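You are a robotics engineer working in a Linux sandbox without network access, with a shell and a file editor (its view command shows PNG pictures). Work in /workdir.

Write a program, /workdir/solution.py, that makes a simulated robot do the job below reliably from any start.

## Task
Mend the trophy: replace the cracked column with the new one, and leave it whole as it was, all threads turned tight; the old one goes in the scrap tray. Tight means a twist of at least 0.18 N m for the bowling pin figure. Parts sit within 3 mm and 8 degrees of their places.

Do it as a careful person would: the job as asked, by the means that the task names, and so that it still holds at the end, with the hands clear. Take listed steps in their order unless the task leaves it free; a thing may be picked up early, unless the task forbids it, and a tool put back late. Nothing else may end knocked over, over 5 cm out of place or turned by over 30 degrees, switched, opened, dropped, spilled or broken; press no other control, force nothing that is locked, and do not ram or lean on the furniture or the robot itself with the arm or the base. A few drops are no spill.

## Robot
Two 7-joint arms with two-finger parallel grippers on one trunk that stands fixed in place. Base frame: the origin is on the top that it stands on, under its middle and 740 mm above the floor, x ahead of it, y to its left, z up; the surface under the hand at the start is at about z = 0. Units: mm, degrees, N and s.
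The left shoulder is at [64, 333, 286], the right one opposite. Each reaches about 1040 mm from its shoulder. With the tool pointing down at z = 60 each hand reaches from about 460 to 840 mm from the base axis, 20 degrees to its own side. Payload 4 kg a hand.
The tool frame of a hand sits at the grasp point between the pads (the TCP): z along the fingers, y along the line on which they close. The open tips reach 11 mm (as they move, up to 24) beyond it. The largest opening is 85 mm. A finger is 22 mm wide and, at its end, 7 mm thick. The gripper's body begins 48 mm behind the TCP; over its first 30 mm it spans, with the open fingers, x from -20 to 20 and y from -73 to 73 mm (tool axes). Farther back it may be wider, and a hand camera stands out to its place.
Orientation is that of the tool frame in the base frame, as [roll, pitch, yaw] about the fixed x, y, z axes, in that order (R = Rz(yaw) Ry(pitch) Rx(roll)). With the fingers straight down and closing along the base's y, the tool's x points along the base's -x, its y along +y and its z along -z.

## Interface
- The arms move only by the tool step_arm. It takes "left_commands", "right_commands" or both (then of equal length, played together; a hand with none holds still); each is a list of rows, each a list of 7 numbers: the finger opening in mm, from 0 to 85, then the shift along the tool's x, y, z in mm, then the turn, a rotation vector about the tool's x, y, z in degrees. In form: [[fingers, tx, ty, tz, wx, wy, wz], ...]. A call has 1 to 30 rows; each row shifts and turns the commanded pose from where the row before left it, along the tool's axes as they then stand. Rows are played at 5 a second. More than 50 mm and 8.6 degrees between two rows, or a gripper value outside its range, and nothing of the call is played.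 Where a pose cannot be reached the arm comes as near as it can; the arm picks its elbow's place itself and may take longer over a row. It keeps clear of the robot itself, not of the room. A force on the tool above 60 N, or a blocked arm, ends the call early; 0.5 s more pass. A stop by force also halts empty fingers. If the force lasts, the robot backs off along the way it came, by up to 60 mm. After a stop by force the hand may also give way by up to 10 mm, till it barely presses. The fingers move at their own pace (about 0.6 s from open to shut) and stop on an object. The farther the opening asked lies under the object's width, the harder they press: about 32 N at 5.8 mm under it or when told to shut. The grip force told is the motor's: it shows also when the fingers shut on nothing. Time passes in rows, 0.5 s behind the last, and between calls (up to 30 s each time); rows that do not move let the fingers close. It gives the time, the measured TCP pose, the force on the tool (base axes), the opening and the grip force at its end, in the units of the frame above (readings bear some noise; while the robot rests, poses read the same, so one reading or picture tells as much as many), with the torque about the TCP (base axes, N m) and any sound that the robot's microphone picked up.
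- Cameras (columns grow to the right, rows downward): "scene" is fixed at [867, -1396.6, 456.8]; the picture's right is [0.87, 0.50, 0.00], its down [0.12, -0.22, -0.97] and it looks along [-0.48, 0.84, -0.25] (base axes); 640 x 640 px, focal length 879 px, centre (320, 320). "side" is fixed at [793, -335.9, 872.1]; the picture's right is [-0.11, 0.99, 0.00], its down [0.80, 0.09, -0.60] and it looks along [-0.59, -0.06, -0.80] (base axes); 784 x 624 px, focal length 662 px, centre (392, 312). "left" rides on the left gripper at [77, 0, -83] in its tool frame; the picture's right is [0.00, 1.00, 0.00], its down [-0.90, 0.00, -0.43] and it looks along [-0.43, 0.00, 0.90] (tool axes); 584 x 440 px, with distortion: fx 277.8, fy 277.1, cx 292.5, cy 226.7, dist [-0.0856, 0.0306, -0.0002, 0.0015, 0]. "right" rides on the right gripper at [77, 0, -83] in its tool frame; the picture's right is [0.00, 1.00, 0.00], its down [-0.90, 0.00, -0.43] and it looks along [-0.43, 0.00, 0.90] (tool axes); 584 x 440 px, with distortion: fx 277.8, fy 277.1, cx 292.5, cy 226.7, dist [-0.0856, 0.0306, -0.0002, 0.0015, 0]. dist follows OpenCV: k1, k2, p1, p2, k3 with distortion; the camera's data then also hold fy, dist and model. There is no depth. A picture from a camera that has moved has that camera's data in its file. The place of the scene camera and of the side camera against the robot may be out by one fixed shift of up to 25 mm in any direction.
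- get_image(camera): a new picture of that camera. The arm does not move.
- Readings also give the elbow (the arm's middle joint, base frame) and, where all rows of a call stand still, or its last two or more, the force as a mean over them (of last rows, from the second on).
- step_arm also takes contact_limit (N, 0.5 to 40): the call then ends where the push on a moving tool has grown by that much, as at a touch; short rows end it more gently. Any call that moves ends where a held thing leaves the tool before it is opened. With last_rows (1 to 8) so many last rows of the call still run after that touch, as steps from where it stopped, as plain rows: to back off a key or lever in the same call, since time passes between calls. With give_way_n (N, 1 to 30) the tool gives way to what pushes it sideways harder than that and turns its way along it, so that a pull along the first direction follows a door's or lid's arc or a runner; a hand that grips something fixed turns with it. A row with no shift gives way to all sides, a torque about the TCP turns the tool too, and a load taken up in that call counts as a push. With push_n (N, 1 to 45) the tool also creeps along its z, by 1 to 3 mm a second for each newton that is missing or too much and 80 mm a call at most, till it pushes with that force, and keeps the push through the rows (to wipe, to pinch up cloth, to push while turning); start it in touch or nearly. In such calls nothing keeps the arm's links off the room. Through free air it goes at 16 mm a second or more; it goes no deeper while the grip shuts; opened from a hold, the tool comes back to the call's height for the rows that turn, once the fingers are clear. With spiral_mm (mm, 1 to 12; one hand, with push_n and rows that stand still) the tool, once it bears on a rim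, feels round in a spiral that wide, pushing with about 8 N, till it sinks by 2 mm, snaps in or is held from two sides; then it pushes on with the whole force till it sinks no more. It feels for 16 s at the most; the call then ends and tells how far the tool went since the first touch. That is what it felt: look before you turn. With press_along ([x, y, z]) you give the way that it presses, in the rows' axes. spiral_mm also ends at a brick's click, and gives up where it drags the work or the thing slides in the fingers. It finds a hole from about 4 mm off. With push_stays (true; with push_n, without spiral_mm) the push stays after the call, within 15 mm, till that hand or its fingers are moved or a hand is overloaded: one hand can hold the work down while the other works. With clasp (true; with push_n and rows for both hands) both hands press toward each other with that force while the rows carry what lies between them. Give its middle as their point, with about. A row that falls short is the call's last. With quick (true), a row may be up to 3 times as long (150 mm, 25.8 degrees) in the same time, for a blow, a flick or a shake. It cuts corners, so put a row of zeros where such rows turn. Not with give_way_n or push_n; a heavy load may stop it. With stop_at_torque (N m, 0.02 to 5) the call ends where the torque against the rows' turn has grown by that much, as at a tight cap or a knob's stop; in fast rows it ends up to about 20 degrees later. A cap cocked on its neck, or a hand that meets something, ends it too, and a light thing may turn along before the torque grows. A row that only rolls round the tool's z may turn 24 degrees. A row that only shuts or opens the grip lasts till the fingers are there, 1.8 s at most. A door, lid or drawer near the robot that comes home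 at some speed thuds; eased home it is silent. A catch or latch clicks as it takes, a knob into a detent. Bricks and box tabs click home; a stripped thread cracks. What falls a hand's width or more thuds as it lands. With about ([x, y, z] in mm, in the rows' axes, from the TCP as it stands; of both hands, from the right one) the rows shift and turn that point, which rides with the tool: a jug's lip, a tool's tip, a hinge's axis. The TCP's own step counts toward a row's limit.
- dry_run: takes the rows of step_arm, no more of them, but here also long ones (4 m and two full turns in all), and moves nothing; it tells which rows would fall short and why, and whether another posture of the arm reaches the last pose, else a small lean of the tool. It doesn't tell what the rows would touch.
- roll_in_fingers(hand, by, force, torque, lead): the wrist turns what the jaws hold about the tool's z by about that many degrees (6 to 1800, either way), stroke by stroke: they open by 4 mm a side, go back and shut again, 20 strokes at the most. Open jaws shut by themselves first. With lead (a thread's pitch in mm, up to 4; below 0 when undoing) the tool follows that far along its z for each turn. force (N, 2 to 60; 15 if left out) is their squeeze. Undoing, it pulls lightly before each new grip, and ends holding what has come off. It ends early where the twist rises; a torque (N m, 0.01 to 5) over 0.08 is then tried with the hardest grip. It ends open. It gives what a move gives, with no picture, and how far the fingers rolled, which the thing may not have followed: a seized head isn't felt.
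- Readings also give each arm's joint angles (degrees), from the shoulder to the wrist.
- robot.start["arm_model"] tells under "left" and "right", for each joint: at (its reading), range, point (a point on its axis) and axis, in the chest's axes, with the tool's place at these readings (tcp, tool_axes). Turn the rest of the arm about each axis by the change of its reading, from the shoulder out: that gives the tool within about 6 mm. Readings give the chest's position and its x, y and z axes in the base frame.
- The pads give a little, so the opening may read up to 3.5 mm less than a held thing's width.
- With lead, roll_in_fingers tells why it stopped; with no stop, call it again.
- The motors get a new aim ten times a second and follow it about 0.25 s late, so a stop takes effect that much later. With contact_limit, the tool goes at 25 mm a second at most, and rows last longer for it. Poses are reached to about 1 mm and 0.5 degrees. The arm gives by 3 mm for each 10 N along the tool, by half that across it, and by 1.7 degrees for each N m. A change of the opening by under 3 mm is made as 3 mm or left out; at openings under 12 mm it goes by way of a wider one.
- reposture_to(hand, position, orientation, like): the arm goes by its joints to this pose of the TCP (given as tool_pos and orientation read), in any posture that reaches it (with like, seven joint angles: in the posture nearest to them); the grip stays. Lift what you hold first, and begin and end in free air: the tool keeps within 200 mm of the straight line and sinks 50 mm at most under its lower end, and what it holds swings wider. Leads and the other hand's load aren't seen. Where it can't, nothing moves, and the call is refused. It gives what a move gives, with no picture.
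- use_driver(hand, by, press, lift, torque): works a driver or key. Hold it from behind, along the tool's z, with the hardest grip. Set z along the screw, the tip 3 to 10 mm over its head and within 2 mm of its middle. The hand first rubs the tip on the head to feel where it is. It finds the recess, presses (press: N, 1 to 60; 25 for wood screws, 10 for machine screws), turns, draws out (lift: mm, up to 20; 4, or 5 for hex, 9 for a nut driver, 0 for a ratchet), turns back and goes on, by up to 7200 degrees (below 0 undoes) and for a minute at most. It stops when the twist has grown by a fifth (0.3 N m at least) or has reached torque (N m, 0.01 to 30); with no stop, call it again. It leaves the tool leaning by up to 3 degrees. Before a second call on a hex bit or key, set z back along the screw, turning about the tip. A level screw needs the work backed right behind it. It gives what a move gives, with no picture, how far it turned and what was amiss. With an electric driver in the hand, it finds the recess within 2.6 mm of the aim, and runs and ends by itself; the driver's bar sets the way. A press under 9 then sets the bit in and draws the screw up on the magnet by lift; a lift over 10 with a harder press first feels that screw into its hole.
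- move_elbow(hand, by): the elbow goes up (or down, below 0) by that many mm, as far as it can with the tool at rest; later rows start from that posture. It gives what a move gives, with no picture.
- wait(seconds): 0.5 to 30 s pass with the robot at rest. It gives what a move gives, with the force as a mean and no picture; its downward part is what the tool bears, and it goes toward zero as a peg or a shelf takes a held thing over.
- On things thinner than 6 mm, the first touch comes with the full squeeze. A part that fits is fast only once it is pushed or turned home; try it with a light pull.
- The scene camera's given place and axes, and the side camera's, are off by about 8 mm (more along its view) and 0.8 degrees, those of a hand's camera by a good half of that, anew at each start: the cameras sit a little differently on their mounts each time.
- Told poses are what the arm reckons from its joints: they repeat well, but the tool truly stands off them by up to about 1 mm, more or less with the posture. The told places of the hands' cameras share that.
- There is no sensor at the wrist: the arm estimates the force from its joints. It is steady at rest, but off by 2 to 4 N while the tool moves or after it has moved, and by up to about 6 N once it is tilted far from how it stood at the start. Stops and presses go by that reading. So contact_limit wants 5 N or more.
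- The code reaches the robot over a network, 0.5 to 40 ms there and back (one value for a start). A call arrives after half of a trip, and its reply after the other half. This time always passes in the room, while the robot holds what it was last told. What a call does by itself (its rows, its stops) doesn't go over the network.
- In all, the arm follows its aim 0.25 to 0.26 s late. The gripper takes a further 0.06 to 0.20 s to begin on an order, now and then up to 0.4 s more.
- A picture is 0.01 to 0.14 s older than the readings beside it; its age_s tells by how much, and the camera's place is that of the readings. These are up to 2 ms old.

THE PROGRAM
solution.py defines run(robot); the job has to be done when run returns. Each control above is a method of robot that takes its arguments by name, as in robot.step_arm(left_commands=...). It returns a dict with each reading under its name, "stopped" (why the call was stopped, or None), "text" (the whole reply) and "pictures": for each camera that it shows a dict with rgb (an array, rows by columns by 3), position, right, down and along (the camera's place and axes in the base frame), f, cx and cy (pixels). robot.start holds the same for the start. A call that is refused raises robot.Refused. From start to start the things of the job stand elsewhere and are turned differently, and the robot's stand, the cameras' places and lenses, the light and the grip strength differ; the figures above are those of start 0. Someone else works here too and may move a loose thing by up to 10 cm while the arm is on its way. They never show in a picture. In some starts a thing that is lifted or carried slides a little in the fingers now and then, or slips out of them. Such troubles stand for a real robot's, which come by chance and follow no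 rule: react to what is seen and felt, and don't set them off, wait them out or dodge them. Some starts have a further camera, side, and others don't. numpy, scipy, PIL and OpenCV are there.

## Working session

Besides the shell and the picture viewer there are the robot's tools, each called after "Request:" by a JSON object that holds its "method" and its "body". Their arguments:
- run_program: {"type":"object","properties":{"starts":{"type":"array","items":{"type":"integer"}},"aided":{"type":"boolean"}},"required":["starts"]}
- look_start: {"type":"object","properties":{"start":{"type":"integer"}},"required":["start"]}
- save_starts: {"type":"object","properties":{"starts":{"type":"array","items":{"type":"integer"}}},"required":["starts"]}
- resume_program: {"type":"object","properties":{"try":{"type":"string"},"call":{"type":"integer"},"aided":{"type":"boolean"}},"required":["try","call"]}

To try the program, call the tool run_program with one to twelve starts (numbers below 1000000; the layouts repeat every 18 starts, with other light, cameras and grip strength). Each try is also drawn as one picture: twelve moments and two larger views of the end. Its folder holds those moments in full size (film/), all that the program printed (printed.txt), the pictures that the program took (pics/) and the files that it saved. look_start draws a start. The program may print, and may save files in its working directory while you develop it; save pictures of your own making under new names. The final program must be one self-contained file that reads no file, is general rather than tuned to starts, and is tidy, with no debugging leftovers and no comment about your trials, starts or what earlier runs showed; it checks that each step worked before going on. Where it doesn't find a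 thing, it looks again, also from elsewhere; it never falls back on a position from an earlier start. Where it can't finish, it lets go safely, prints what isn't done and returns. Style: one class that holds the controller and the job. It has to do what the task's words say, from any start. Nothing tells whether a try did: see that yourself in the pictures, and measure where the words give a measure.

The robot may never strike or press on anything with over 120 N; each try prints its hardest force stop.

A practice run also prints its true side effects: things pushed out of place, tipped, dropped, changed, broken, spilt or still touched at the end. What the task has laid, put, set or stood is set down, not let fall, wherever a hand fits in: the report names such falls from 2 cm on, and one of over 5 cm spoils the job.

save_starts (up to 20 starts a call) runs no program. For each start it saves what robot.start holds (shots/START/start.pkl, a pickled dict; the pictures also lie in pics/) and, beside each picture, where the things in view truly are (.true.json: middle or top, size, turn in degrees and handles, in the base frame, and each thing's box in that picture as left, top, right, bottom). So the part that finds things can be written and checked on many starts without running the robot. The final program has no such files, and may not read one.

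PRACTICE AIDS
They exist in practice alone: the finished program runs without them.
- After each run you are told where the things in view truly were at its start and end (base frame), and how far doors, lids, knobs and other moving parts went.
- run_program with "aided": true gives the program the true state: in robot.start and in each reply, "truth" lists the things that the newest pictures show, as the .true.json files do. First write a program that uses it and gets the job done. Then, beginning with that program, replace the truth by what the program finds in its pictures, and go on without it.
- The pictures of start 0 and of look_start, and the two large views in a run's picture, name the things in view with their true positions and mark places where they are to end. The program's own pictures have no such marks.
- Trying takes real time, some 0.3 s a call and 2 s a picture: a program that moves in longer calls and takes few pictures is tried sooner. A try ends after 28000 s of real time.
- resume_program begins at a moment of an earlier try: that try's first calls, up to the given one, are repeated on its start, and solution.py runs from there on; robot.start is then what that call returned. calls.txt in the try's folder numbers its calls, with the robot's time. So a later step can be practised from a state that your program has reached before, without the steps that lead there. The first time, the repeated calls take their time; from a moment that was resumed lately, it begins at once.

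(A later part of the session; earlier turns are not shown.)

```bash
cd /workdir; cat parts/10_head.py parts/20_body.py parts/30_things.py
```

```text
"""Mend the bowling trophy: swap its cracked column for the new one.

The figure is unscrewed; figure, riser and tier are lifted off the rod and set aside; the cracked
column goes into the scrap tray; the new column, tier and riser go over the rod, and the figure is
screwed tight.

Units are mm, degrees, N and N m. A pose is a 4 x 4 matrix in the base frame; a thing's own frame
sits in the middle of its foot. A hand's *state* is (bearing, radius, height, spin, tilt): its TCP in
cylinder coordinates round its own arm, the heading of its camera side against that bearing, and
the lean of its fingers toward the camera side.
"""
import heapq
from collections import namedtuple

import cv2
import numpy as np
from scipy.spatial.transform import Rotation

HANDS = ("left", "right")
UP = np.array([0.0, 0.0, 1.0])

# ------------------------------------------------------------------------------------- geometry


def frame(position=(0, 0, 0), yaw=0.0, pitch=0.0, roll=0.0):
    """Pose, or array of poses, from a position and angles about the fixed x, y, z axes."""
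    angles = np.stack(np.broadcast_arrays(roll, pitch, yaw), -1)
    shape = np.broadcast_shapes(angles.shape[:-1], np.shape(position)[:-1])
    pose = np.broadcast_to(np.eye(4), shape + (4, 4)).copy()
    turn = Rotation.from_euler("xyz", angles.reshape(-1, 3), degrees=True).as_matrix()
    pose[..., :3, :3] = turn.reshape(angles.shape[:-1] + (3, 3))
    pose[..., :3, 3] = position
    return pose


def nudge(step):
    """Pose from a shift and a rotation vector."""
    pose = np.eye(4)
    pose[:3, :3] = Rotation.from_rotvec(step[3:], degrees=True).as_matrix()
    pose[:3, 3] = step[:3]
    return pose


def step_between(a, b):
    """Shift and rotation vector that lead from pose a to pose b, in the axes of a."""
    change = np.linalg.inv(a) @ b
    turn = Rotation.from_matrix(change[..., :3, :3]).as_rotvec(degrees=True)
    return np.concatenate([change[..., :3, 3], turn], -1)


def apply(pose, points):
    return np.asarray(points, float) @ np.swapaxes(pose[..., :3, :3], -1, -2) + pose[..., None, :3, 3]


def shifted(pose, shift):
    pose = pose.copy()
    pose[..., :3, 3] += shift
    return pose


def dot(a, b):
    return np.einsum("...i,...i", a, b)


def length(vectors):
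    return np.sqrt(dot(vectors, vectors))


def wrap(angle, period=360):
    return (angle + period / 2) % period - period / 2


def heading(vector):
    return np.degrees(np.arctan2(vector[..., 1], vector[..., 0]))


def direction(angle):
    angle = np.radians(angle)
    return np.stack([np.cos(angle), np.sin(angle), 0 * angle], -1)


def lean(pose):
    """Angle between a thing's axis and the vertical."""
    return np.degrees(np.arccos(np.clip(pose[2, 2], -1, 1)))


def grid(*axes):
    return np.stack(np.meshgrid(*axes, indexing="ij"), -1).reshape(-1, len(axes)).astype(float)


def chain(start, end, radius, count):
    """Balls (x, y, z, radius) along a line, or along each of an array of lines."""
    centres = np.moveaxis(np.linspace(np.asarray(start, float), np.asarray(end, float), count), 0, -2)
    return np.concatenate([centres, np.full(centres.shape[:-1] + (1,), float(radius))], -1)


def carried(pose, balls):
    centres = apply(pose, balls[:, :3])
    return np.concatenate([centres, np.broadcast_to(balls[:, 3:], centres.shape[:-1] + (1,))], -1)


def gap_between(a, b):
    """Least distance between two sets of balls, for each leading index."""
    squares = (a[..., :3] ** 2).sum(-1)[..., :, None] + (b[..., :3] ** 2).sum(-1)[..., None, :]
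    squares = squares - 2 * a[..., :3] @ np.swapaxes(b[..., :3], -1, -2)
    return (np.sqrt(np.maximum(squares, 0)) - a[..., :, None, 3] - b[..., None, :, 3]).min((-1, -2))


def block_distance(points, pose, half, is_round):
    """Signed distance of points from a box, or from a cylinder round the pose's z."""
    local = np.abs((points - pose[:3, 3]) @ pose[:3, :3])
    if is_round:
        excess = np.stack([np.hypot(local[..., 0], local[..., 1]) - half[0], local[..., 2] - half[2]], -1)
    else:
        excess = local - half
    return length(np.maximum(excess, 0)) + np.minimum(excess.max(-1), 0)


# ------------------------------------------------------------------------------------ the robot

UPPER_ARM, FOREARM, WRIST_TO_TCP = 420.8, 314.3, 309.5
SPIN_LIMIT = 130            # beyond this the arm swings its elbow to spare the last joint
ROBOT_MARGIN = 16           # the arm refuses to come nearer to the robot itself
WALL_MARGIN = 35

MAST = np.vstack([[[0, 0, 15, 52], [0, 0, 65, 45]], chain([40, 0, 112], [-80, 0, 112], 30, 5),
                  chain([0, 0, 130], [-155, 0, 690], 21, 24), chain([-155, 0, 690], [-150, 0, 850], 26, 6),
                  chain([-110, -50, 845], [-110, 50, 845], 55, 3)])
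HAND_BODY = np.vstack([chain([0, 0, -250], [0, 0, -105], 42, 5), chain([52, -30, -150], [52, 30, -150], 20, 3),
                       [[55, 0, -100, 14], [80, 0, -90, 21], [-48, 0, -100, 24]],
                       chain([0, -45, -72], [0, 45, -72], 24, 4)])


def finger_reach(opening):
    """How far the finger tips stand beyond the TCP at an opening."""
    return 11 + np.sqrt(57.15 ** 2 - (opening / 2 - 5) ** 2) - 43.1


def hand_balls(opening):
    tip, side = finger_reach(opening), opening / 2
    finger = [[x, side + 4, tip - z, 5] for x in (-6, 6) for z in (5, 14, 23)]
    finger += [[0, side + 11, tip - 38, 15], [0, side / 2 + 34, tip - 58, 17]]
    return np.vstack([HAND_BODY, finger, np.array(finger) * [1, -1, 1, 1]])


def pedestal_balls(shoulder):
    return np.vstack([chain(shoulder * [1, 1, 0] + 20 * UP, shoulder - 45 * UP, 47, 7), [[*shoulder, 50]]])


def arm_balls(shoulder, elbow, wrist, bearing):
    """The moving links: first two balls of the shoulder, then the upper arm, elbow, forearm and wrist."""
    across = direction(bearing + 90)
    return np.concatenate([chain(shoulder - 24 * across, shoulder + 24 * across, 48, 2),
                           chain(shoulder + (elbow - shoulder) / 8, elbow, 48, 8),
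                           chain(elbow - 25 * across, elbow + 25 * across, 48, 2),
                           chain(elbow + (wrist - elbow) / 6, wrist, 43, 6),
                           chain(wrist - 25 * across, wrist + 25 * across, 38, 2)], -2)


def posture(shoulder, poses):
    """Elbow-up posture for tool poses: the arm's balls, its elbow, its joints, and the degrees they can spare."""
    wrist = poses[..., :3, 3] - WRIST_TO_TCP * poses[..., :3, 2]
    out = wrist - shoulder
    bearing, span = heading(out), length(out)

    def corner(a, b, c):
        return np.degrees(np.arccos(np.clip((a * a + b * b - c * c) / (2 * a * b), -1, 1)))

    bend = 180 - corner(UPPER_ARM, FOREARM, span)
    rise = np.degrees(np.arccos(out[..., 2] / span)) - corner(UPPER_ARM, span, FOREARM)
    elbow = shoulder + UPPER_ARM * frame(yaw=bearing, pitch=rise)[..., :3, 2]
    turn = np.swapaxes(frame(yaw=bearing, pitch=rise + bend)[..., :3, :3], -1, -2) @ poses[..., :3, :3] * [-1, -1, 1]
    twist = heading(turn[..., :2, 2])
    flex = np.degrees(np.arccos(np.clip(turn[..., 2, 2], -1, 1)))
    roll = heading(turn[..., 2, :2] * [-1, 1])
    spare = np.min([165 - abs(bearing), (bend - 12) / 2, 3 * (143 - bend), 110 - abs(twist), flex - 15, 114 - flex,
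                    2 * (SPIN_LIMIT + 3 - abs(roll))], 0)
    joints = np.stack([bearing, rise, 0 * rise, bend, -twist, flex, -roll], -1)
    return arm_balls(shoulder, elbow, wrist, bearing), elbow, joints, spare


# ----------------------------------------------------------------------------------- the things

ROD_TOP, ROD_SHOULDER, RING_TOP, TRAY_FLOOR = 173.0, 155.7, 42.0, 4.0
THREAD_PITCH, THREAD_TURNS = 1.0, 6.0
TIGHT, TWIST_DOUBT = 0.18, 0.13     # the twist asked for, and how far one reading of it may be out
PRESS = 1.5                 # the hand sinks by this for a stroke, to keep the base from turning along
TOUCH = 6                   # the least push that the arm feels for sure

# name: (width where it is gripped, height)
PARTS = {"figure": (27.0, 92.0), "riser": (40.0, 28.0), "tier": (56.0, 16.0),
         "cracked column": (42.0, 75.0), "new column": (42.0, 75.0)}
SEATS = {"figure": 161.0, "riser": 133.0, "tier": 117.0, "cracked column": RING_TOP, "new column": RING_TOP}

LEAFLET_BOARD = frame([0, -96, 0], roll=-30)

# name: [(pose of a block's middle, half sizes, round or not)]
BLOCKS = {
    "base": [(frame([0, 0, 17]), (52.5, 52.5, 17), False), (frame([0, 0, 38]), (27, 27, 4), True),
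             (frame([0, 0, 104]), (3, 3, 69), True)],
    "tray": [(frame([0, 0, 17.5]), (70, 60, 17.5), False)],
    "leaflet": [(LEAFLET_BOARD @ frame([0, 55, 153]), (210, 55, 153), False)],
    "figure": [(frame([0, 0, 46]), (17, 17, 46), True)],
    "riser": [(frame([0, 0, 14]), (20, 20, 14), True)],
    "tier": [(frame([0, 0, 8]), (28, 28, 8), False)],
    "cracked column": [(frame([0, 0, 37.5]), (22, 22, 37.5), True)],
    "new column": [(frame([0, 0, 37.5]), (22, 22, 37.5), True)],
}


def load_balls(name):
    """Balls that cover a part."""
    _, (radius, _, half_height), is_round = BLOCKS[name][0]
    if is_round:
        inset = min(radius / 2, half_height)
        return chain([0, 0, inset], [0, 0, 2 * half_height - inset], radius + 2, 4)
    return np.c_[grid([-19, 0, 19], [-19, 0, 19], [half_height]), np.full(9, 13)]


def symmetries(name):
    """The turns about its axis that leave a part as it is."""
    return frame(yaw=np.arange(0, 360, 90 if name == "tier" else 15))


def opening_for(name):
    return PARTS[name][0] + 18


def grips_deep(name, tilt):
    """The rod must pass the palm, so a column is held deep only by a hand that leans enough."""
    return not name.endswith("column") or abs(tilt) >= 30


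def upright_grasp(name, tilt):
    """Pose of the tool in the frame of a standing part, with the camera toward the part's x."""
    if name == "figure":
        height, inset = 42, 15.4
    elif name.endswith("column"):
        height, inset = (56, 15) if grips_deep(name, tilt) else (70.5, 7)
    else:
        height, inset = 10 + 0.15 * abs(tilt), 7
    return frame([0, 0, height], 0, -tilt, 180) @ frame([0, 0, inset - finger_reach(PARTS[name][0])])


Hold = namedtuple("Hold", "hand grasp merit")
Plan = namedtuple("Plan", "hand grasp place where")
```

```bash
cd /workdir; cat parts/40_vision.py
```

```text
# --------------------------------------------------------------------------------------- vision

WHITE, GOLD, BLUE, RED, GREEN = range(5)
FOUND = 0.5                 # the share of a thing's edges that a picture must bear out

ROUND = direction(np.arange(0, 360, 11.25))[:, :2]
SQUARE = np.array([[1.0, 1], [-1, 1], [-1, -1], [1, -1]])
TRAY_RIM = np.vstack([corner * [60, 50] + 10 * direction(90 * k + np.arange(0, 91, 30))[:, :2]
                      for k, corner in enumerate(SQUARE)]) / 70

# A solid is a cross-section scaled along a profile of (radius, height), from the foot's middle to the top's.
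Solid = namedtuple("Solid", "colour section profile pose", defaults=[np.eye(4)])
Edges = namedtuple("Edges", "point stretch normals sharp colour")
View = namedtuple("View", "pose lens rgb tints robot")
Fit = namedtuple("Fit", "pose mount found sought")       # with the pixels of edge that were found and sought
Table = namedtuple("Table", "points from_edge from_things")

COLUMN = [Solid(BLUE, ROUND, [(0, 0), (21, 0), (21, 75), (3.5, 75), (3.5, 60)]),
          Solid(GOLD, ROUND, [(20.9, 1.8), (21.3, 1.8), (21.3, 8.3), (20.9, 8.3)]),
          Solid(GOLD, ROUND, [(20.9, 67), (21.3, 67), (21.3, 73.2), (20.9, 73.2)])]
SOLIDS = {
    "base": [Solid(WHITE, SQUARE, [(0, 0), (52.3, 0), (52.3, 34), (0, 34)]),
             Solid(GOLD, ROUND, [(0, 34), (27, 34), (27, 38.6), (22, 42), (0, 42)]),
             Solid(WHITE, ROUND[::2], [(2.9, 42), (2.9, 172), (2.1, 173), (0, 173)])],
    "tray": [Solid(RED, TRAY_RIM, [(0, 0), (69, 0), (69.5, 35), (66.5, 35), (65, 4), (0, 4)])],
    "leaflet": [Solid(WHITE, SQUARE * [1, 0.005], [(0, 0), (210, 0), (210, 306), (0, 306)], LEAFLET_BOARD),
                Solid(WHITE, SQUARE * [1, 0.455], [(0, 0), (210, 0), (210, 1), (0, 1)])],
    "tier": [Solid(WHITE, SQUARE, [(0, 0), (27.9, 0), (27.9, 16), (3.5, 16), (3.5, 0)])],
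    "riser": [Solid(GOLD, ROUND, [(0, 0), (19.9, 0), (20, 7), (19.4, 13.8), (15.9, 21.4), (12.2, 28),
                                  (3.5, 28), (3.5, 10)])],
    "figure": [Solid(GOLD, ROUND, [(0, 0), (16.9, 0), (16.9, 14), (15, 17.4), (7.4, 17.4), (11, 26), (12.7, 36),
                                   (12.4, 44), (9.9, 53.7), (6.1, 62.7), (4.9, 70.8), (5.9, 78), (6.8, 84),
                                   (5.6, 89), (3.4, 91.4), (0, 92)])],
    "cracked column": COLUMN, "new column": COLUMN,
}


def unit(vectors):
    return vectors / length(vectors)[..., None]


def ramp(values, low, high):
    return np.clip((values - low) / (high - low), 0, 1)


def solid_edges(solid):
    """Points along the convex edges of a solid's mesh, each with the normals of the two faces that meet there."""
    radii, heights = np.array(solid.profile, float).T
    corners = np.dstack([radii[:, None, None] * solid.section, heights[:, None] + np.zeros(len(solid.section))])
    corners = apply(solid.pose, corners)
    onward = np.roll(corners, -1, 1)
    normals = unit(np.cross(onward[:-1] - corners[1:], onward[1:] - corners[:-1]))
    rims = np.stack([corners[1:-1], onward[1:-1] - corners[1:-1], normals[1:], normals[:-1]], -2)
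    ribs = np.stack([corners[:-1], corners[1:] - corners[:-1], np.roll(normals, 1, 1), normals], -2)
    edges = np.vstack([rims.reshape(-1, 4, 3), ribs.reshape(-1, 4, 3)])
    edges = edges[(np.cross(edges[:, 2], edges[:, 3]) * edges[:, 1]).sum(-1) > 1e-3]
    counts = np.ceil(length(edges[:, 1]) / (2.5 + radii.max() / 15)).astype(int)
    share = np.concatenate([(np.arange(count) + 0.5) / count for count in counts])[:, None]
    start, span, one, other = np.moveaxis(np.repeat(edges, counts, 0), 1, 0)
    return Edges(start + share * span, span / np.repeat(counts, counts)[:, None], np.stack([one, other], 1),
                 (one * other).sum(-1) < 0.75, np.full(len(share), solid.colour))


def edges_of(solids):
    return Edges(*map(np.concatenate, zip(*map(solid_edges, solids))))


def within(solid, points):
    """Which points lie well inside a solid."""
    local = apply(np.linalg.inv(solid.pose), points)
    radii, heights = np.array(solid.profile, float).T
    outer = slice(heights.argmax() + 1)
    radius = np.interp(local[..., 2], heights[outer], radii[outer])
    flat = abs(local[..., :2]) / solid.section.max(0)
    spread = flat.max(-1) if len(solid.section) == 4 else length(flat)
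    return (spread < radius - 0.7) & (local[..., 2] > heights[0] + 0.3) & (local[..., 2] < heights.max() - 0.3)


def project(view, points):
    """Pixel coordinates of points; those outside the picture are not a number."""
    fx, fy, cx, cy, k1, k2, p1, p2, k3 = view.lens
    x, y, z = np.moveaxis((points - view.pose[:3, 3]) @ view.pose[:3, :3], -1, 0)
    x, y = x / np.maximum(z, 1), y / np.maximum(z, 1)
    square = x * x + y * y
    gain = 1 + square * (k1 + square * (k2 + square * k3))
    column = cx + fx * (x * gain + 2 * p1 * x * y + p2 * (square + 2 * x * x))
    row = cy + fy * (y * gain + 2 * p2 * x * y + p1 * (square + 2 * y * y))
    height, width = view.rgb.shape[:2]
    inside = (z > 10) & (column > 1) & (column < width - 2) & (row > 1) & (row < height - 2)
    return np.where(inside[..., None], np.stack([column, row], -1), np.nan)


def tint_at(view, points, colour):
    """How much the picture has a colour at some points; not a number where it does not show them."""
    pixels = project(view, points)
    column, row = np.moveaxis(np.nan_to_num(pixels + 0.5).astype(int), -1, 0)
    return view.tints[row, column, colour] + 0 * pixels[..., 0]


def tints_of(rgb):
    """How white, gold, blue, red and green each pixel is, judged against the table's green."""
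    logs = np.log(cv2.GaussianBlur(rgb, (0, 0), 0.8) + 4)
    red, light, blue = logs[..., 0] - logs[..., 1], logs[..., 1], logs[..., 2] - logs[..., 1]
    table = (abs(red + blue + 0.33) < 0.18) & (abs(red - blue - 0.13) < 0.25) & (light > 4)
    red, light, blue = (plane - np.median(np.append(plane[table], usual))
                        for plane, usual in ((red, -0.07), (light, 4.9), (blue, -0.2)))
    gold, bluish, reddish = ramp(-blue, 0.12, 0.35), ramp(blue - red, 0.15, 0.4), ramp(red, 0.35, 0.55)
    plain = (1 - gold) * (1 - bluish) * (1 - reddish) * ramp(light, -0.9, -0.6)
    pale = ramp(red + np.maximum(blue, 0) / 2, 0.07, 0.14)
    return np.dstack([plain * pale, gold, bluish, reddish * (1 - gold), plain * (1 - pale)])


def outline(view, edges, poses, creases=False):
    """The edge points that a view shows of a thing at each of some poses, unless something hides them.

    Gives the index of the pose and of the point, its place, the way outward across the picture (as long as
    one pixel), the length of edge that it stands for in pixels, and whether it is on the silhouette.
    """
    eyes = (np.linalg.inv(poses) @ view.pose[:, 3])[:, :3]
    one, other = (eyes @ normals.T > dot(normals, edges.point) for normals in np.moveaxis(edges.normals, 1, 0))
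    which, index = np.nonzero((one != other) | (creases & edges.sharp & one))
    sight = eyes[which] - edges.point[index]
    across = np.cross(edges.stretch[index], unit(sight))
    pixel = length(sight) / view.lens[0]
    outward = unit(across) * np.copysign(pixel, dot(across, edges.normals.sum(1)[index]))[:, None]
    points, outward = (dot(poses[which, :3, :3], vectors[:, None]) for vectors in (edges.point[index], outward))
    return which, index, points + poses[which, :3, 3], outward, length(across) / pixel, (one != other)[which, index]


def contrast(views, edges, poses, reach):
    """How well a thing's colours stand out along its outline at each pose, `reach` mm to either side."""
    gain, total = np.zeros((2, len(poses)))
    for view in views:
        for first in range(0, len(poses), 200):
            which, index, points, outward, size, _ = outline(view, edges, poses[first:first + 200])
            inner, outer = (tint_at(view, points + side * unit(outward), edges.colour[index]) for side in (-reach, reach))
            gain += np.bincount(first + which, np.nan_to_num(size * (inner - outer)), len(poses))
            total += np.bincount(first + which, size * np.isfinite(inner - outer), len(poses))
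    return gain / (total + 0.3 * total.max(initial=0) + 1)


def best_poses(views, solids, poses, step, turn):
    """Of poses that are `step` mm and `turn` degrees apart, the few that suit the colours best, narrowed down."""
    edges, chosen = edges_of(solids), []
    middles = np.array([apply(solid.pose, [[0, 0, np.mean(solid.profile, 0)[1]]])[0] for solid in solids])
    points, colours = apply(poses, middles), [solid.colour for solid in solids]
    hints = np.array([tint_at(view, points, colours) - tint_at(view, points, GREEN) for view in views])
    hints = np.nansum(hints, (0, 2)) / (np.isfinite(hints).sum((0, 2)) + 1)
    order = np.argsort(-hints)[:2_000_000 // len(edges.point)]
    poses = poses[order[hints[order] > 0]]
    scores = contrast(views, edges, poses, 0.7 * step)
    while len(chosen) < 5 and scores.max(initial=0) > 0.03:
        best = poses[scores.argmax()]
        scores[(length(poses[:, :3, 3] - best[:3, 3]) < 2 * step) & (dot(poses[:, :3, 1], best[:3, 1]) > 0.5)] = 0
        for share in (1 / 2, 1 / 4, 1 / 8)[:int(np.log2(step / 2))]:
            near = varied(best, share * step * np.array([0, -1, 1]), share * np.unique([0, -turn, turn]))
            best = near[contrast(views, edges, near, max(share * step, 5)).argmax()]
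        chosen.append(best)
    return chosen


def varied(pose, shifts, turns):
    """A pose shifted along the table and turned about the vertical in all the ways given."""
    steps = grid(shifts, shifts, turns)
    return frame(pose[:3, 3] + steps * [1, 1, 0], steps[:, 2]) @ shifted(pose, -pose[:3, 3])


def hidden(view, points, solids):
    """Which points lie behind the robot or behind one of some solids."""
    way = unit(view.pose[:3, 3] - points)
    distance = length(view.pose[:3, 3] - points)[:, None]
    along = np.clip(((view.robot[:, :3] - points[:, None]) * way[:, None]).sum(-1), 0, distance)
    behind = (length(points[:, None] + along[..., None] * way[:, None] - view.robot[:, :3]) < view.robot[:, 3]).any(1)
    rays = points[:, None] + np.minimum(np.r_[1.5, 3:270:4], distance)[..., None] * way[:, None]
    for solid in solids:
        behind |= within(solid, rays).any(1)
    return behind


def find_edges(view, points, outward, colours, border, reach):
    """Seek the picture's edge within `reach` pixels across each point: its offset, and how clear it is."""
    offsets = np.arange(-reach - 2, reach + 2.1, 0.5)
    line = points[:, None] + offsets[:, None] * outward[:, None]
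    pixels = np.nan_to_num(project(view, line)).astype(np.float32)
    rgb = cv2.remap(view.rgb, pixels, None, cv2.INTER_LINEAR)
    slope = length(rgb[:, 5:-3] - rgb[:, 3:-5]) / (rgb[:, 4:-4].mean(-1) + 60)
    tint = np.nan_to_num(tint_at(view, line, colours[:, None]))
    merit = slope * (0.3 + np.maximum(tint[:, :-8] - tint[:, 8:], 0) * border[:, None])
    merit *= np.exp(-(offsets[4:-4] / reach) ** 2 / 2)
    peaks = (slope[:, 1:-1] >= slope[:, :-2]) & (slope[:, 1:-1] > slope[:, 2:])
    best = (merit[:, 1:-1] * peaks).argmax(1)
    before, peak, after = np.take_along_axis(slope, best[:, None] + np.arange(3), 1).T
    shift = np.clip((before - after) / np.minimum(before - 2 * peak + after, -1e-6) / 4, -0.25, 0.25)
    return offsets[best + 5] + shift, ramp(peak, 0.03, 0.12) * peaks.any(1)


def moved(solids, pose):
    return [solid._replace(pose=pose @ solid.pose) for solid in solids]


def support(*fits):
    return sum(fit.found for fit in fits) / (sum(fit.sought for fit in fits) + 30)


def fit_edges(views, solids, pose, doubt, screens, reach=6, mount_doubt=(0,) * 6):
    """Move a thing, and with `mount_doubt` the camera, until its edges lie on those of the pictures.

    `doubt` is how far it may be out in each shift and turn.
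    """
    edges, start, mount = edges_of(solids), pose, np.eye(4)
    scale = np.r_[doubt, mount_doubt] * np.tile([1, 1, 1] + [np.radians(1)] * 3, 2)
    for reach in (reach, reach, max(reach / 2, 3), 3, 2, 2):
        rows, offsets, weights, sizes = [], [], [], []
        for view in views:
            view = view._replace(pose=view.pose @ mount)
            _, index, points, outward, size, border = outline(view, edges, pose[None], reach <= 3)
            shown = np.isfinite(project(view, points + (reach + 2) * outward) + project(view, points - (reach + 2) * outward))[:, 0]
            shown[shown] = ~hidden(view, points[shown], screens + moved(solids, pose))
            if shown.any():
                points, outward, size = points[shown], outward[shown], np.minimum(size[shown], 4)
                offset, clear = find_edges(view, points, outward, edges.colour[index[shown]], border[shown], reach)
                per_mm = outward / length(outward)[:, None] ** 2
                rows.append(np.hstack([sign * vectors @ body[:3, :3] for sign, body in ((1, pose), (-1, view.pose))
                                       for vectors in (per_mm, np.cross(points - body[:3, 3], per_mm))]))
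                offsets, weights, sizes = offsets + [offset], weights + [clear * size], sizes + [size]
        if not rows:
            return Fit(start, np.eye(4), 0, 0)
        rows, offsets, weights = np.vstack(rows) * scale, np.concatenate(offsets), np.concatenate(weights)
        so_far = np.r_[step_between(start, pose), step_between(np.eye(4), mount)] / np.maximum(np.r_[doubt, mount_doubt], 1e-6)
        step = np.zeros(12)
        for spread in np.geomspace(reach / 2, max(reach / 6, 0.5), 6):
            weighted = rows.T * weights / (1 + ((offsets - rows @ step) / spread) ** 2) ** 2 / 12
            step = np.linalg.solve(weighted @ rows + np.eye(12), weighted @ offsets - so_far)
        change = step * np.r_[doubt, mount_doubt]
        pose, mount = pose @ nudge(change[:6]), mount @ nudge(change[6:])
    return Fit(pose, mount, weights @ (abs(offsets - rows @ step) < 0.9), np.concatenate(sizes).sum())
```

```bash
cd /workdir; cat parts/50_control.py parts/60_perception.py
```

```text
class Setback(RuntimeError):
    """A step went wrong in a way that may be made good by looking again and trying anew."""


class TrophyMender:
    """Drives both arms, keeps track of the things on the table, and does the job."""

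    def __init__(self, robot):
        self.robot = robot
        self.reading = robot.start
        self.random = np.random.default_rng(0)
        chest = np.array(robot.start["chest position"])
        self.shoulder, self.first_joint_sense = {}, {}
        for hand in HANDS:
            model = robot.start["arm_model"][hand]
            self.shoulder[hand] = chest + [*model["point"][0][:2], model["point"][1][2]]
            self.first_joint_sense[hand] = np.sign(model["axis"][0][2])
        self.opening = dict.fromkeys(HANDS, 85.0)
        self.aim = {hand: self.tool(hand) for hand in HANDS}     # the commanded poses
        self.fixtures = np.vstack([MAST] + [pedestal_balls(self.shoulder[hand]) for hand in HANDS])
        self.stack = ["cracked column", "tier", "riser", "figure"]      # what is on the rod
        self.things = {name: frame([0, 0, SEATS[name] if name in self.stack else 0]) for name in BLOCKS}
        self.load = {}              # hand: (name, pose of the part in the tool frame)
        self.lost = set(BLOCKS) - set(self.stack)       # things that have to be searched for
        self.wall = None            # (normal toward the robot, offset)
        self.table = None
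        self.mount = {}             # hand: correction to the told pose of its camera
        self.working = None         # the hand that moved a part last

    # --------------------------------------------------------------------------------- readings

    def call(self, control, **arguments):
        reply = getattr(self.robot, control)(**arguments)
        if "clock" in reply:
            self.reading = reply
        return reply

    def sense(self, hand, name):
        return np.array(self.reading[f"{hand}_{name}"])

    def tool(self, hand):
        return frame(self.sense(hand, "tool_pos"), *self.sense(hand, "orientation")[::-1])

    @staticmethod
    def other(hand):
        return HANDS[1 - HANDS.index(hand)]

    def poses_of(self, hand, states):
        bearing, radius, height, spin, tilt = np.moveaxis(np.asarray(states, float), -1, 0)
        position = self.shoulder[hand] * [1, 1, 0] + direction(bearing) * radius[..., None] + height[..., None] * UP
        return frame(position, bearing + spin, -tilt, 180)

    def states_of(self, hand, poses):
        out = poses[..., :3, 3] - self.shoulder[hand] * [1, 1, 0]
        yaw = heading(poses[..., :3, 1]) + 90
        tilt = np.degrees(np.arctan2(poses[..., 2, 0], -poses[..., 2, 2]))
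        return np.stack([heading(out), length(out[..., :2]), out[..., 2], wrap(yaw - heading(out)), tilt], -1)

    def state(self, hand):
        """The hand's state, with its spin counted the way that its last joint is wound."""
        state = self.states_of(hand, self.tool(hand))
        wound = self.first_joint_sense[hand] * self.sense(hand, "joint angles")[6]
        state[3] = wound + wrap(state[3] - wound)
        return state

    # -------------------------------------------------------------------------------- clearance

    def balls_now(self, hand):
        tool, shoulder = self.tool(hand), self.shoulder[hand]
        bearing = self.first_joint_sense[hand] * self.sense(hand, "joint angles")[0]
        arm = arm_balls(shoulder, self.sense(hand, "elbow"), tool[:3, 3] - WRIST_TO_TCP * tool[:3, 2], bearing)
        return np.vstack([arm, carried(tool, hand_balls(self.opening[hand]))])

    def balls_at(self, hand, poses):
        return np.concatenate([posture(self.shoulder[hand], poses)[0], carried(poses, hand_balls(85))], -2)

    def standing(self):
        """The poses of the things that are neither lifted nor lost."""
        gone = [name for name, _ in self.load.values()] + [part for name in self.lost for part in self.group(name)]
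        return {name: pose for name, pose in self.things.items() if name not in gone}

    def room(self, balls, skip=()):
        """Least distance from the things on the table, for each set of balls."""
        least = np.full(balls.shape[:-2], np.inf)
        for name, pose in self.standing().items():
            if name not in skip:
                for middle, half, is_round in BLOCKS[name]:
                    distance = block_distance(balls[..., :3], pose @ middle, np.array(half), is_round)
                    least = np.minimum(least, (distance - balls[..., 3]).min(-1))
        return least

    def slack(self, hand, poses, opening=85.0, load=None, skip=(), avoid=None, margin=5.0):
        """How much a hand can spare at each pose: in reach, from the robot, the wall and the things.

        The other arm counts as it stands, unless `avoid` gives the balls to take in its stead.
        """
        shoulder = self.shoulder[hand]
        arm, _, _, spare = posture(shoulder, poses)
        gripper = carried(poses, hand_balls(85))
        end = carried(poses, hand_balls(opening))
        spare = np.where((end[..., 2] - end[..., 3]).min(-1) < 0, -1, 2 * spare)
        if load is not None:
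            held = carried(poses @ load[1], load_balls(load[0]))
            end, gripper = np.concatenate([end, held], -2), np.concatenate([gripper, held], -2)
        avoid = self.balls_now(self.other(hand)) if avoid is None else avoid
        fixed = np.vstack([MAST, pedestal_balls(self.shoulder[self.other(hand)]), avoid])
        moving = np.concatenate([arm, gripper], -2)
        robot = np.min([gap_between(moving, fixed), gap_between(gripper, pedestal_balls(shoulder)),
                        gap_between(gripper, arm[..., :8, :])], 0)
        least = [spare, robot - ROBOT_MARGIN, self.room(end, skip) - margin, self.room(arm[..., 10:, :]) - 25]
        if self.wall is not None:
            normal, offset = self.wall
            least.append((moving[..., :3] @ normal - offset - moving[..., 3]).min(-1) - WALL_MARGIN)
        return np.min(least, 0)

    # ----------------------------------------------------------------------------------- motion

    def rows(self, hand, poses):
        steps = step_between(np.concatenate([self.aim[hand][None], poses[:-1]]), poses)
        return np.c_[np.full(len(steps), self.opening[hand]), steps].tolist()

    def play(self, hand, rows, **limits):
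        """Play rows; returns why they were stopped, or None."""
        for first in range(0, len(rows), 30):
            stopped = self.call("step_arm", **{f"{hand}_commands": rows[first:first + 30]}, **limits)["stopped"]
            self.follow(hand, rows[first:first + 30], stopped)
            if hand in self.load and not self.grips(hand, self.load[hand][0]):
                raise Setback(f"the {self.load.pop(hand)[0]} has slipped out of the {hand} hand")
            if stopped:
                return stopped
        return None

    def follow(self, hand, rows, stopped):
        """Keep count of the commanded pose. Each move ends a little off it, so readings are only blended in."""
        aim = self.aim[hand]
        for row in rows:
            aim = aim @ nudge(np.array(row[1:]))
        if stopped or self.miss(hand, aim) > 3:
            self.aim[hand] = self.tool(hand)
        elif np.any(np.array(rows)[:, 1:]):
            self.aim[hand] = aim @ nudge(0.25 * step_between(aim, self.tool(hand)))

    def grips(self, hand, name):
        return -5 < self.sense(hand, "finger_gap") - PARTS[name][0] < 4

    def miss(self, hand, pose):
        """How far the hand is from a pose; a degree counts as 3 mm."""
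        step = step_between(self.tool(hand), pose)
        return max(length(step[:3]), 3 * length(step[3:]))

    def slide(self, hand, pose, pace=25.0, **limits):
        """Go straight to a pose, by `pace` mm a row; returns why the move was stopped, or None."""
        start = self.aim[hand]
        step = step_between(start, pose)
        count = int(max(length(step[:3]) / pace, length(step[3:]) / 8)) + 1
        poses = np.array([start @ nudge(step * (row + 1) / count) for row in range(count)])
        stopped = self.play(hand, self.rows(hand, poses), **limits)
        if not stopped and self.miss(hand, pose) > 6:
            raise Setback(f"the {hand} hand fell short of its aim")
        return stopped

    def settle(self, hand, pose):
        if length(step_between(self.aim[hand], pose) * [1, 1, 0.5, 2, 2, 1]) > 0.7:
            self.slide(hand, pose)

    def set_fingers(self, hand, opening):
        self.opening[hand] = float(opening)
        self.play(hand, [[self.opening[hand], 0, 0, 0, 0, 0, 0]])

    def sample_leg(self, hand, a, b, pace):
        """States from a (left out) to b, about `pace` mm of any part of the hand apart."""
        change = abs(b - a)
        sweep = np.radians(change[0]) * (max(a[1], b[1]) + 100) + length(change[1:3]) + 1.7 * change[3] + 4 * change[4]
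        return np.linspace(a, b, int(sweep / pace) + 2)[1:]

    def route(self, hand, goal, tries):
        """States of a free way to the goal, or None; later tries keep farther off and use more way points."""
        start, load = self.state(hand), self.load.get(hand)
        opening = PARTS[load[0]][0] if load else self.opening[hand]

        def slack(states):
            return self.slack(hand, self.poses_of(hand, states), opening, load, margin=22) - 4 - 5 * (tries % 3)

        def effort(a, b):
            change = abs(b - a)
            return 30 + max(np.hypot(np.radians(change[0]) * (a[1] + b[1]) / 2, length(change[1:3])),
                            4 * change[3], 5 * change[4]) + change[2] / 4

        nodes = []
        for height in max(start[2], goal[2]) + np.array([0, 40, 90, 150, 220, 300]):
            for state in (start, goal, (start + goal) / 2):
                nodes += [[*state[:2], height, *state[3:]], [state[0], np.clip(state[1], 300, 560), height, *state[3:]]]
            nodes += [[*start[:2], height, *goal[3:]], [*goal[:2], height, *start[3:]]]
        low, high = min(start[0], goal[0]) - 40, max(start[0], goal[0]) + 40
        nodes = np.vstack([nodes, self.random.uniform([low, 200, 150, -120, -25], [high, 650, 560, 120, 25],
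                                                      (120 * (1 + tries), 5))])
        nodes = np.vstack([start, goal, nodes[slack(nodes) >= 0]])
        floor = np.minimum(slack(nodes), 1) - 1.5
        queue, came_from = [(0.0, 0.0, 0, 0)], {}
        for _ in range(2500):
            if not queue:
                break
            _, cost, node, parent = heapq.heappop(queue)
            if node in came_from:
                continue
            if node != parent:
                leg = self.sample_leg(hand, nodes[parent], nodes[node], 15)
                ramp = np.arange(1, len(leg) + 1)
                allowed = np.minimum(np.minimum(floor[parent] + 0.3 * ramp, floor[node] + 0.3 * ramp[::-1] - 0.3), -0.5)
                if (slack(leg) < allowed).any():
                    continue
            came_from[node] = parent
            if node == 1:
                way = [1]
                while way[0] != 0:
                    way.insert(0, came_from[way[0]])
                return nodes[way]
            for onward in range(1, len(nodes)):
                if onward not in came_from:
                    so_far = cost + effort(nodes[node], nodes[onward])
                    heapq.heappush(queue, (so_far + 1.5 * effort(nodes[onward], goal), so_far, onward, node))
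        return None

    def leg_poses(self, hand, a, b, pace):
        """One pose for each row of a leg, eased in and out."""
        dense = self.poses_of(hand, np.linspace(a, b, 41))
        steps = step_between(dense[:-1], dense[1:])
        rows = 40 * max(length(steps[:, :3]).max() / pace, length(steps[:, 3:]).max() / 8.0)
        speeds = np.r_[0.5, np.ones(max(int(np.ceil(rows)) - 1, 0)), 0.5]
        return self.poses_of(hand, a + np.outer(np.cumsum(speeds) / speeds.sum(), b - a))

    def travel(self, hand, pose):
        """Bring the hand to a pose in free air, round whatever is in the way."""
        goal = self.states_of(hand, pose)
        pose = self.poses_of(hand, goal)
        for tries in range(6):
            way = self.route(hand, goal, tries)
            if way is None:
                continue
            pace = 30 if hand in self.load else 45
            poses = np.concatenate([self.leg_poses(hand, a, b, pace) for a, b in zip(way[:-1], way[1:])])
            coarse = poses[::-1][::len(poses) // 30 + 1][::-1]
            if "fall short" in self.call("dry_run", **{f"{hand}_commands": self.rows(hand, coarse)})["text"]:
                self.raise_elbow(hand)
                continue
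            stopped = self.play(hand, self.rows(hand, poses))
            if stopped:
                raise Setback(f"the {hand} hand was stopped on its way ({stopped})")
            if self.miss(hand, pose) < 6:
                self.raise_elbow(hand)
                return
        raise Setback(f"the {hand} hand finds no free way")

    def raise_elbow(self, hand):
        """Bring an elbow that has swung aside back to where the plans expect it."""
        elbow = posture(self.shoulder[hand], self.tool(hand))[1]
        if length(elbow - self.sense(hand, "elbow")) > 90:
            self.call("move_elbow", hand=hand, by=float(elbow[2] - self.sense(hand, "elbow")[2] + 10))

    def untwist(self, hand):
        """Bring an arm whose hand is high in free air into the posture that the plans expect."""
        if abs(self.sense(hand, "joint angles")[2]) > 20:
            joints = posture(self.shoulder[hand], self.tool(hand))[2]
            joints[::2] *= self.first_joint_sense[hand]
            self.call("reposture_to", hand=hand, position=self.sense(hand, "tool_pos").tolist(),
                      orientation=self.sense(hand, "orientation").tolist(), like=joints.tolist())
            self.aim[hand] = self.tool(hand)

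    def make_way(self, hand, poses):
        """Park the other arm clear of this hand at the given poses, and of the way between them."""
        idle = self.other(hand)
        states = self.states_of(hand, poses)
        states = np.vstack([self.sample_leg(hand, a, b, 120) for a, b in zip(np.vstack([self.state(hand), states]), states)])
        swept = self.balls_at(hand, self.poses_of(hand, np.vstack([states, states + [0, 0, 100, 0, 0]]))).reshape(-1, 4)
        exact = self.balls_at(hand, poses).reshape(-1, 4)

        def merit(balls):
            return np.minimum(gap_between(balls, exact), 30) * 4 + np.minimum(gap_between(balls[..., 5:, :], swept), 70)

        spots = grid(np.arange(-150, 151, 15), [260, 400, 520], [400, 560], [0], [0])
        spots = spots[self.slack(idle, self.poses_of(idle, spots), margin=40) > 5]
        merits = np.array([merit(balls) for balls in self.balls_at(idle, self.poses_of(idle, spots))])
        gain = merits - merit(self.balls_now(idle))
        order = np.argsort(0.1 * abs(spots[:, 0] - self.state(idle)[0]) - gain)
        for best in order[gain[order] > 20][:8]:
            if self.route(idle, spots[best], 0) is not None:
                self.travel(idle, self.poses_of(idle, spots[best]))
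                break

    # ------------------------------------------------------------------------------- perception

    def view(self, hand):
        picture = self.call("get_image", camera=hand)["pictures"][hand]
        pose = np.eye(4)
        pose[:3] = np.c_[picture["right"], picture["down"], picture["along"], picture["position"]]
        lens = (picture["f"], picture.get("fy", picture["f"]), picture["cx"], picture["cy"], *picture.get("dist", [0] * 5))
        rgb = picture["rgb"].astype(np.float32)
        fingers = carried(self.tool(hand), hand_balls(self.sense(hand, "finger_gap"))[len(HAND_BODY):])
        robot = np.vstack([self.fixtures, fingers, self.balls_now(self.other(hand))])
        return View(pose @ self.mount.get(hand, np.eye(4)), lens, rgb, tints_of(rgb), robot)

    def group(self, name):
        """A thing and what rides on it."""
        return [name] + self.stack * (name == "base")

    def solids(self, name):
        own = np.linalg.inv(self.things[name])
        return [solid for part in self.group(name) for solid in moved(SOLIDS[part], own @ self.things[part])]

    def screens(self, name):
        """The solids that may hide some of a thing."""
        poses = {**self.standing(), **{part: self.tool(hand) @ pose for hand, (part, pose) in self.load.items()}}
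        return [solid for other, pose in poses.items() if other not in self.group(name) + ["tray", "leaflet"]
                for solid in moved(SOLIDS[other], pose)]

    def record(self, name, pose):
        change = pose @ np.linalg.inv(self.things[name])
        for part in self.group(name):
            self.things[part] = change @ self.things[part]
        self.lost.discard(name)

    def search(self, name, views, poses, step, turn, guesses=()):
        """Seek a thing at some guesses and among poses `step` mm and `turn` degrees apart; record it if found."""
        solids, screens = self.solids(name), self.screens(name)
        middles = carried(poses @ BLOCKS[name][0][0], np.zeros((1, 4)))
        poses = poses[self.room(middles, self.group(name) + ["tray"]) > 5]
        best = (FOUND, None)
        self.debug = []
        for start in [*guesses, *best_poses(views, solids, poses, step, turn)]:
            ground = frame(start[:3, 3])
            doubt = (5, 5, 0 if len(views) == 1 else 3, 0, 0, 5 * (turn > 0))
            fits = [fit_edges([view], moved(solids, np.linalg.inv(ground) @ start), ground, doubt, screens) for view in views]
            mean = np.average([step_between(ground, fit.pose) for fit in fits], 0, [fit.found + 1e-3 for fit in fits])
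            pose = ground @ nudge(mean * [1, 1, 0, 1, 1, 1]) @ np.linalg.inv(ground) @ start
            colour = contrast(views, edges_of(solids), pose[None], 3 if len(views) == 1 else 7)[0]
            self.debug.append((support(*fits), colour, pose))
            if colour > 0.05 and support(*fits) + colour > best[0]:
                best = (support(*fits) + colour, pose)
        if best[1] is not None:
            self.record(name, best[1])
        return best[1] is not None

    def search_near(self, name, views):
        """Seek a thing where it should be, and then as far as someone may have moved it."""
        expected = self.things[name]
        turn = 15 * (name in ("base", "tier", "tray") or lean(expected) > 45)
        near = varied(expected, [-8, 0, 8], np.unique([0, -turn / 2, turn / 2]))
        far = varied(expected, np.arange(-120, 121, 10), np.unique(turn * np.arange(-3, 4)))
        return self.search(name, views, near, 8, turn / 2, [expected]) or self.search(name, views, far, 10, turn)

    def look(self, hand, name):
        return self.search_near("base" if name in self.stack else name, [self.view(hand)])

    def look_at_load(self, hand):
        """Measure how the load has slid and tipped in the fingers."""
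        name, held = self.load[hand]
        view, screens, tool = self.view(hand), self.screens(name), self.tool(hand)
        fit = max((fit_edges([view], moved(SOLIDS[name], held), shifted(tool, slid * UP), (3, 1, 4, 2, 3, 1), screens)
                   for slid in (0, -4, -8, -12, 4)), key=support)
        self.debug = (support(fit), step_between(tool, fit.pose))
        if support(fit) > 0.3:
            self.load[hand] = (name, np.linalg.inv(tool) @ fit.pose @ held)

    def map_table(self, views):
        """Find the green top, and which of it is bare."""
        axis = np.arange(-1400, 1401, 10)
        points = grid(axis, axis, [0])
        green = np.any([tint_at(view, points, GREEN) > 0.5 for view in views], 0).reshape(len(axis), -1)
        green = cv2.morphologyEx(green.astype(np.uint8), cv2.MORPH_OPEN, np.ones((5, 5), np.uint8))
        if not green.any():
            raise RuntimeError("the table is not to be seen")
        labels = cv2.connectedComponents(green)[1]
        green = (labels == np.bincount(labels[labels > 0]).argmax()).astype(np.uint8)
        top = cv2.fillConvexPoly(0 * green, cv2.convexHull(cv2.findNonZero(green)), 1)
        from_edge, from_things = (10 * cv2.distanceTransform(mask, cv2.DIST_L2, 5)[top > 0] for mask in (top, green))
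        self.table = Table(points[top.ravel() > 0], from_edge, from_things)

    def find_wall(self):
        """The wall runs along that long edge of the table to which the leaflet has its back."""
        corners = cv2.boxPoints(cv2.minAreaRect(self.table.points[:, :2].astype(np.float32)))
        along = max(corners[1:3] - corners[:2], key=length)
        normal = direction(heading(along) + 90)
        normal *= -np.sign(normal @ self.things["leaflet"][:3, 1])
        self.wall = (normal, (self.table.points @ normal).min() - 5)

    def search_table(self, name, views):
        """Seek a thing standing anywhere on the table."""
        step, turn, period = {"leaflet": (40, 12, 360), "tray": (20, 18, 180), "base": (20, 18, 90),
                              "tier": (10, 18, 90)}.get(name, (10, 0, 0))
        points = self.table.points[~(self.table.points % step).any(1)]
        poses = frame(points[:, None], np.arange(0, period, turn) if turn else [0]).reshape(-1, 4, 4)
        return self.search(name, views, poses, step, turn)
```

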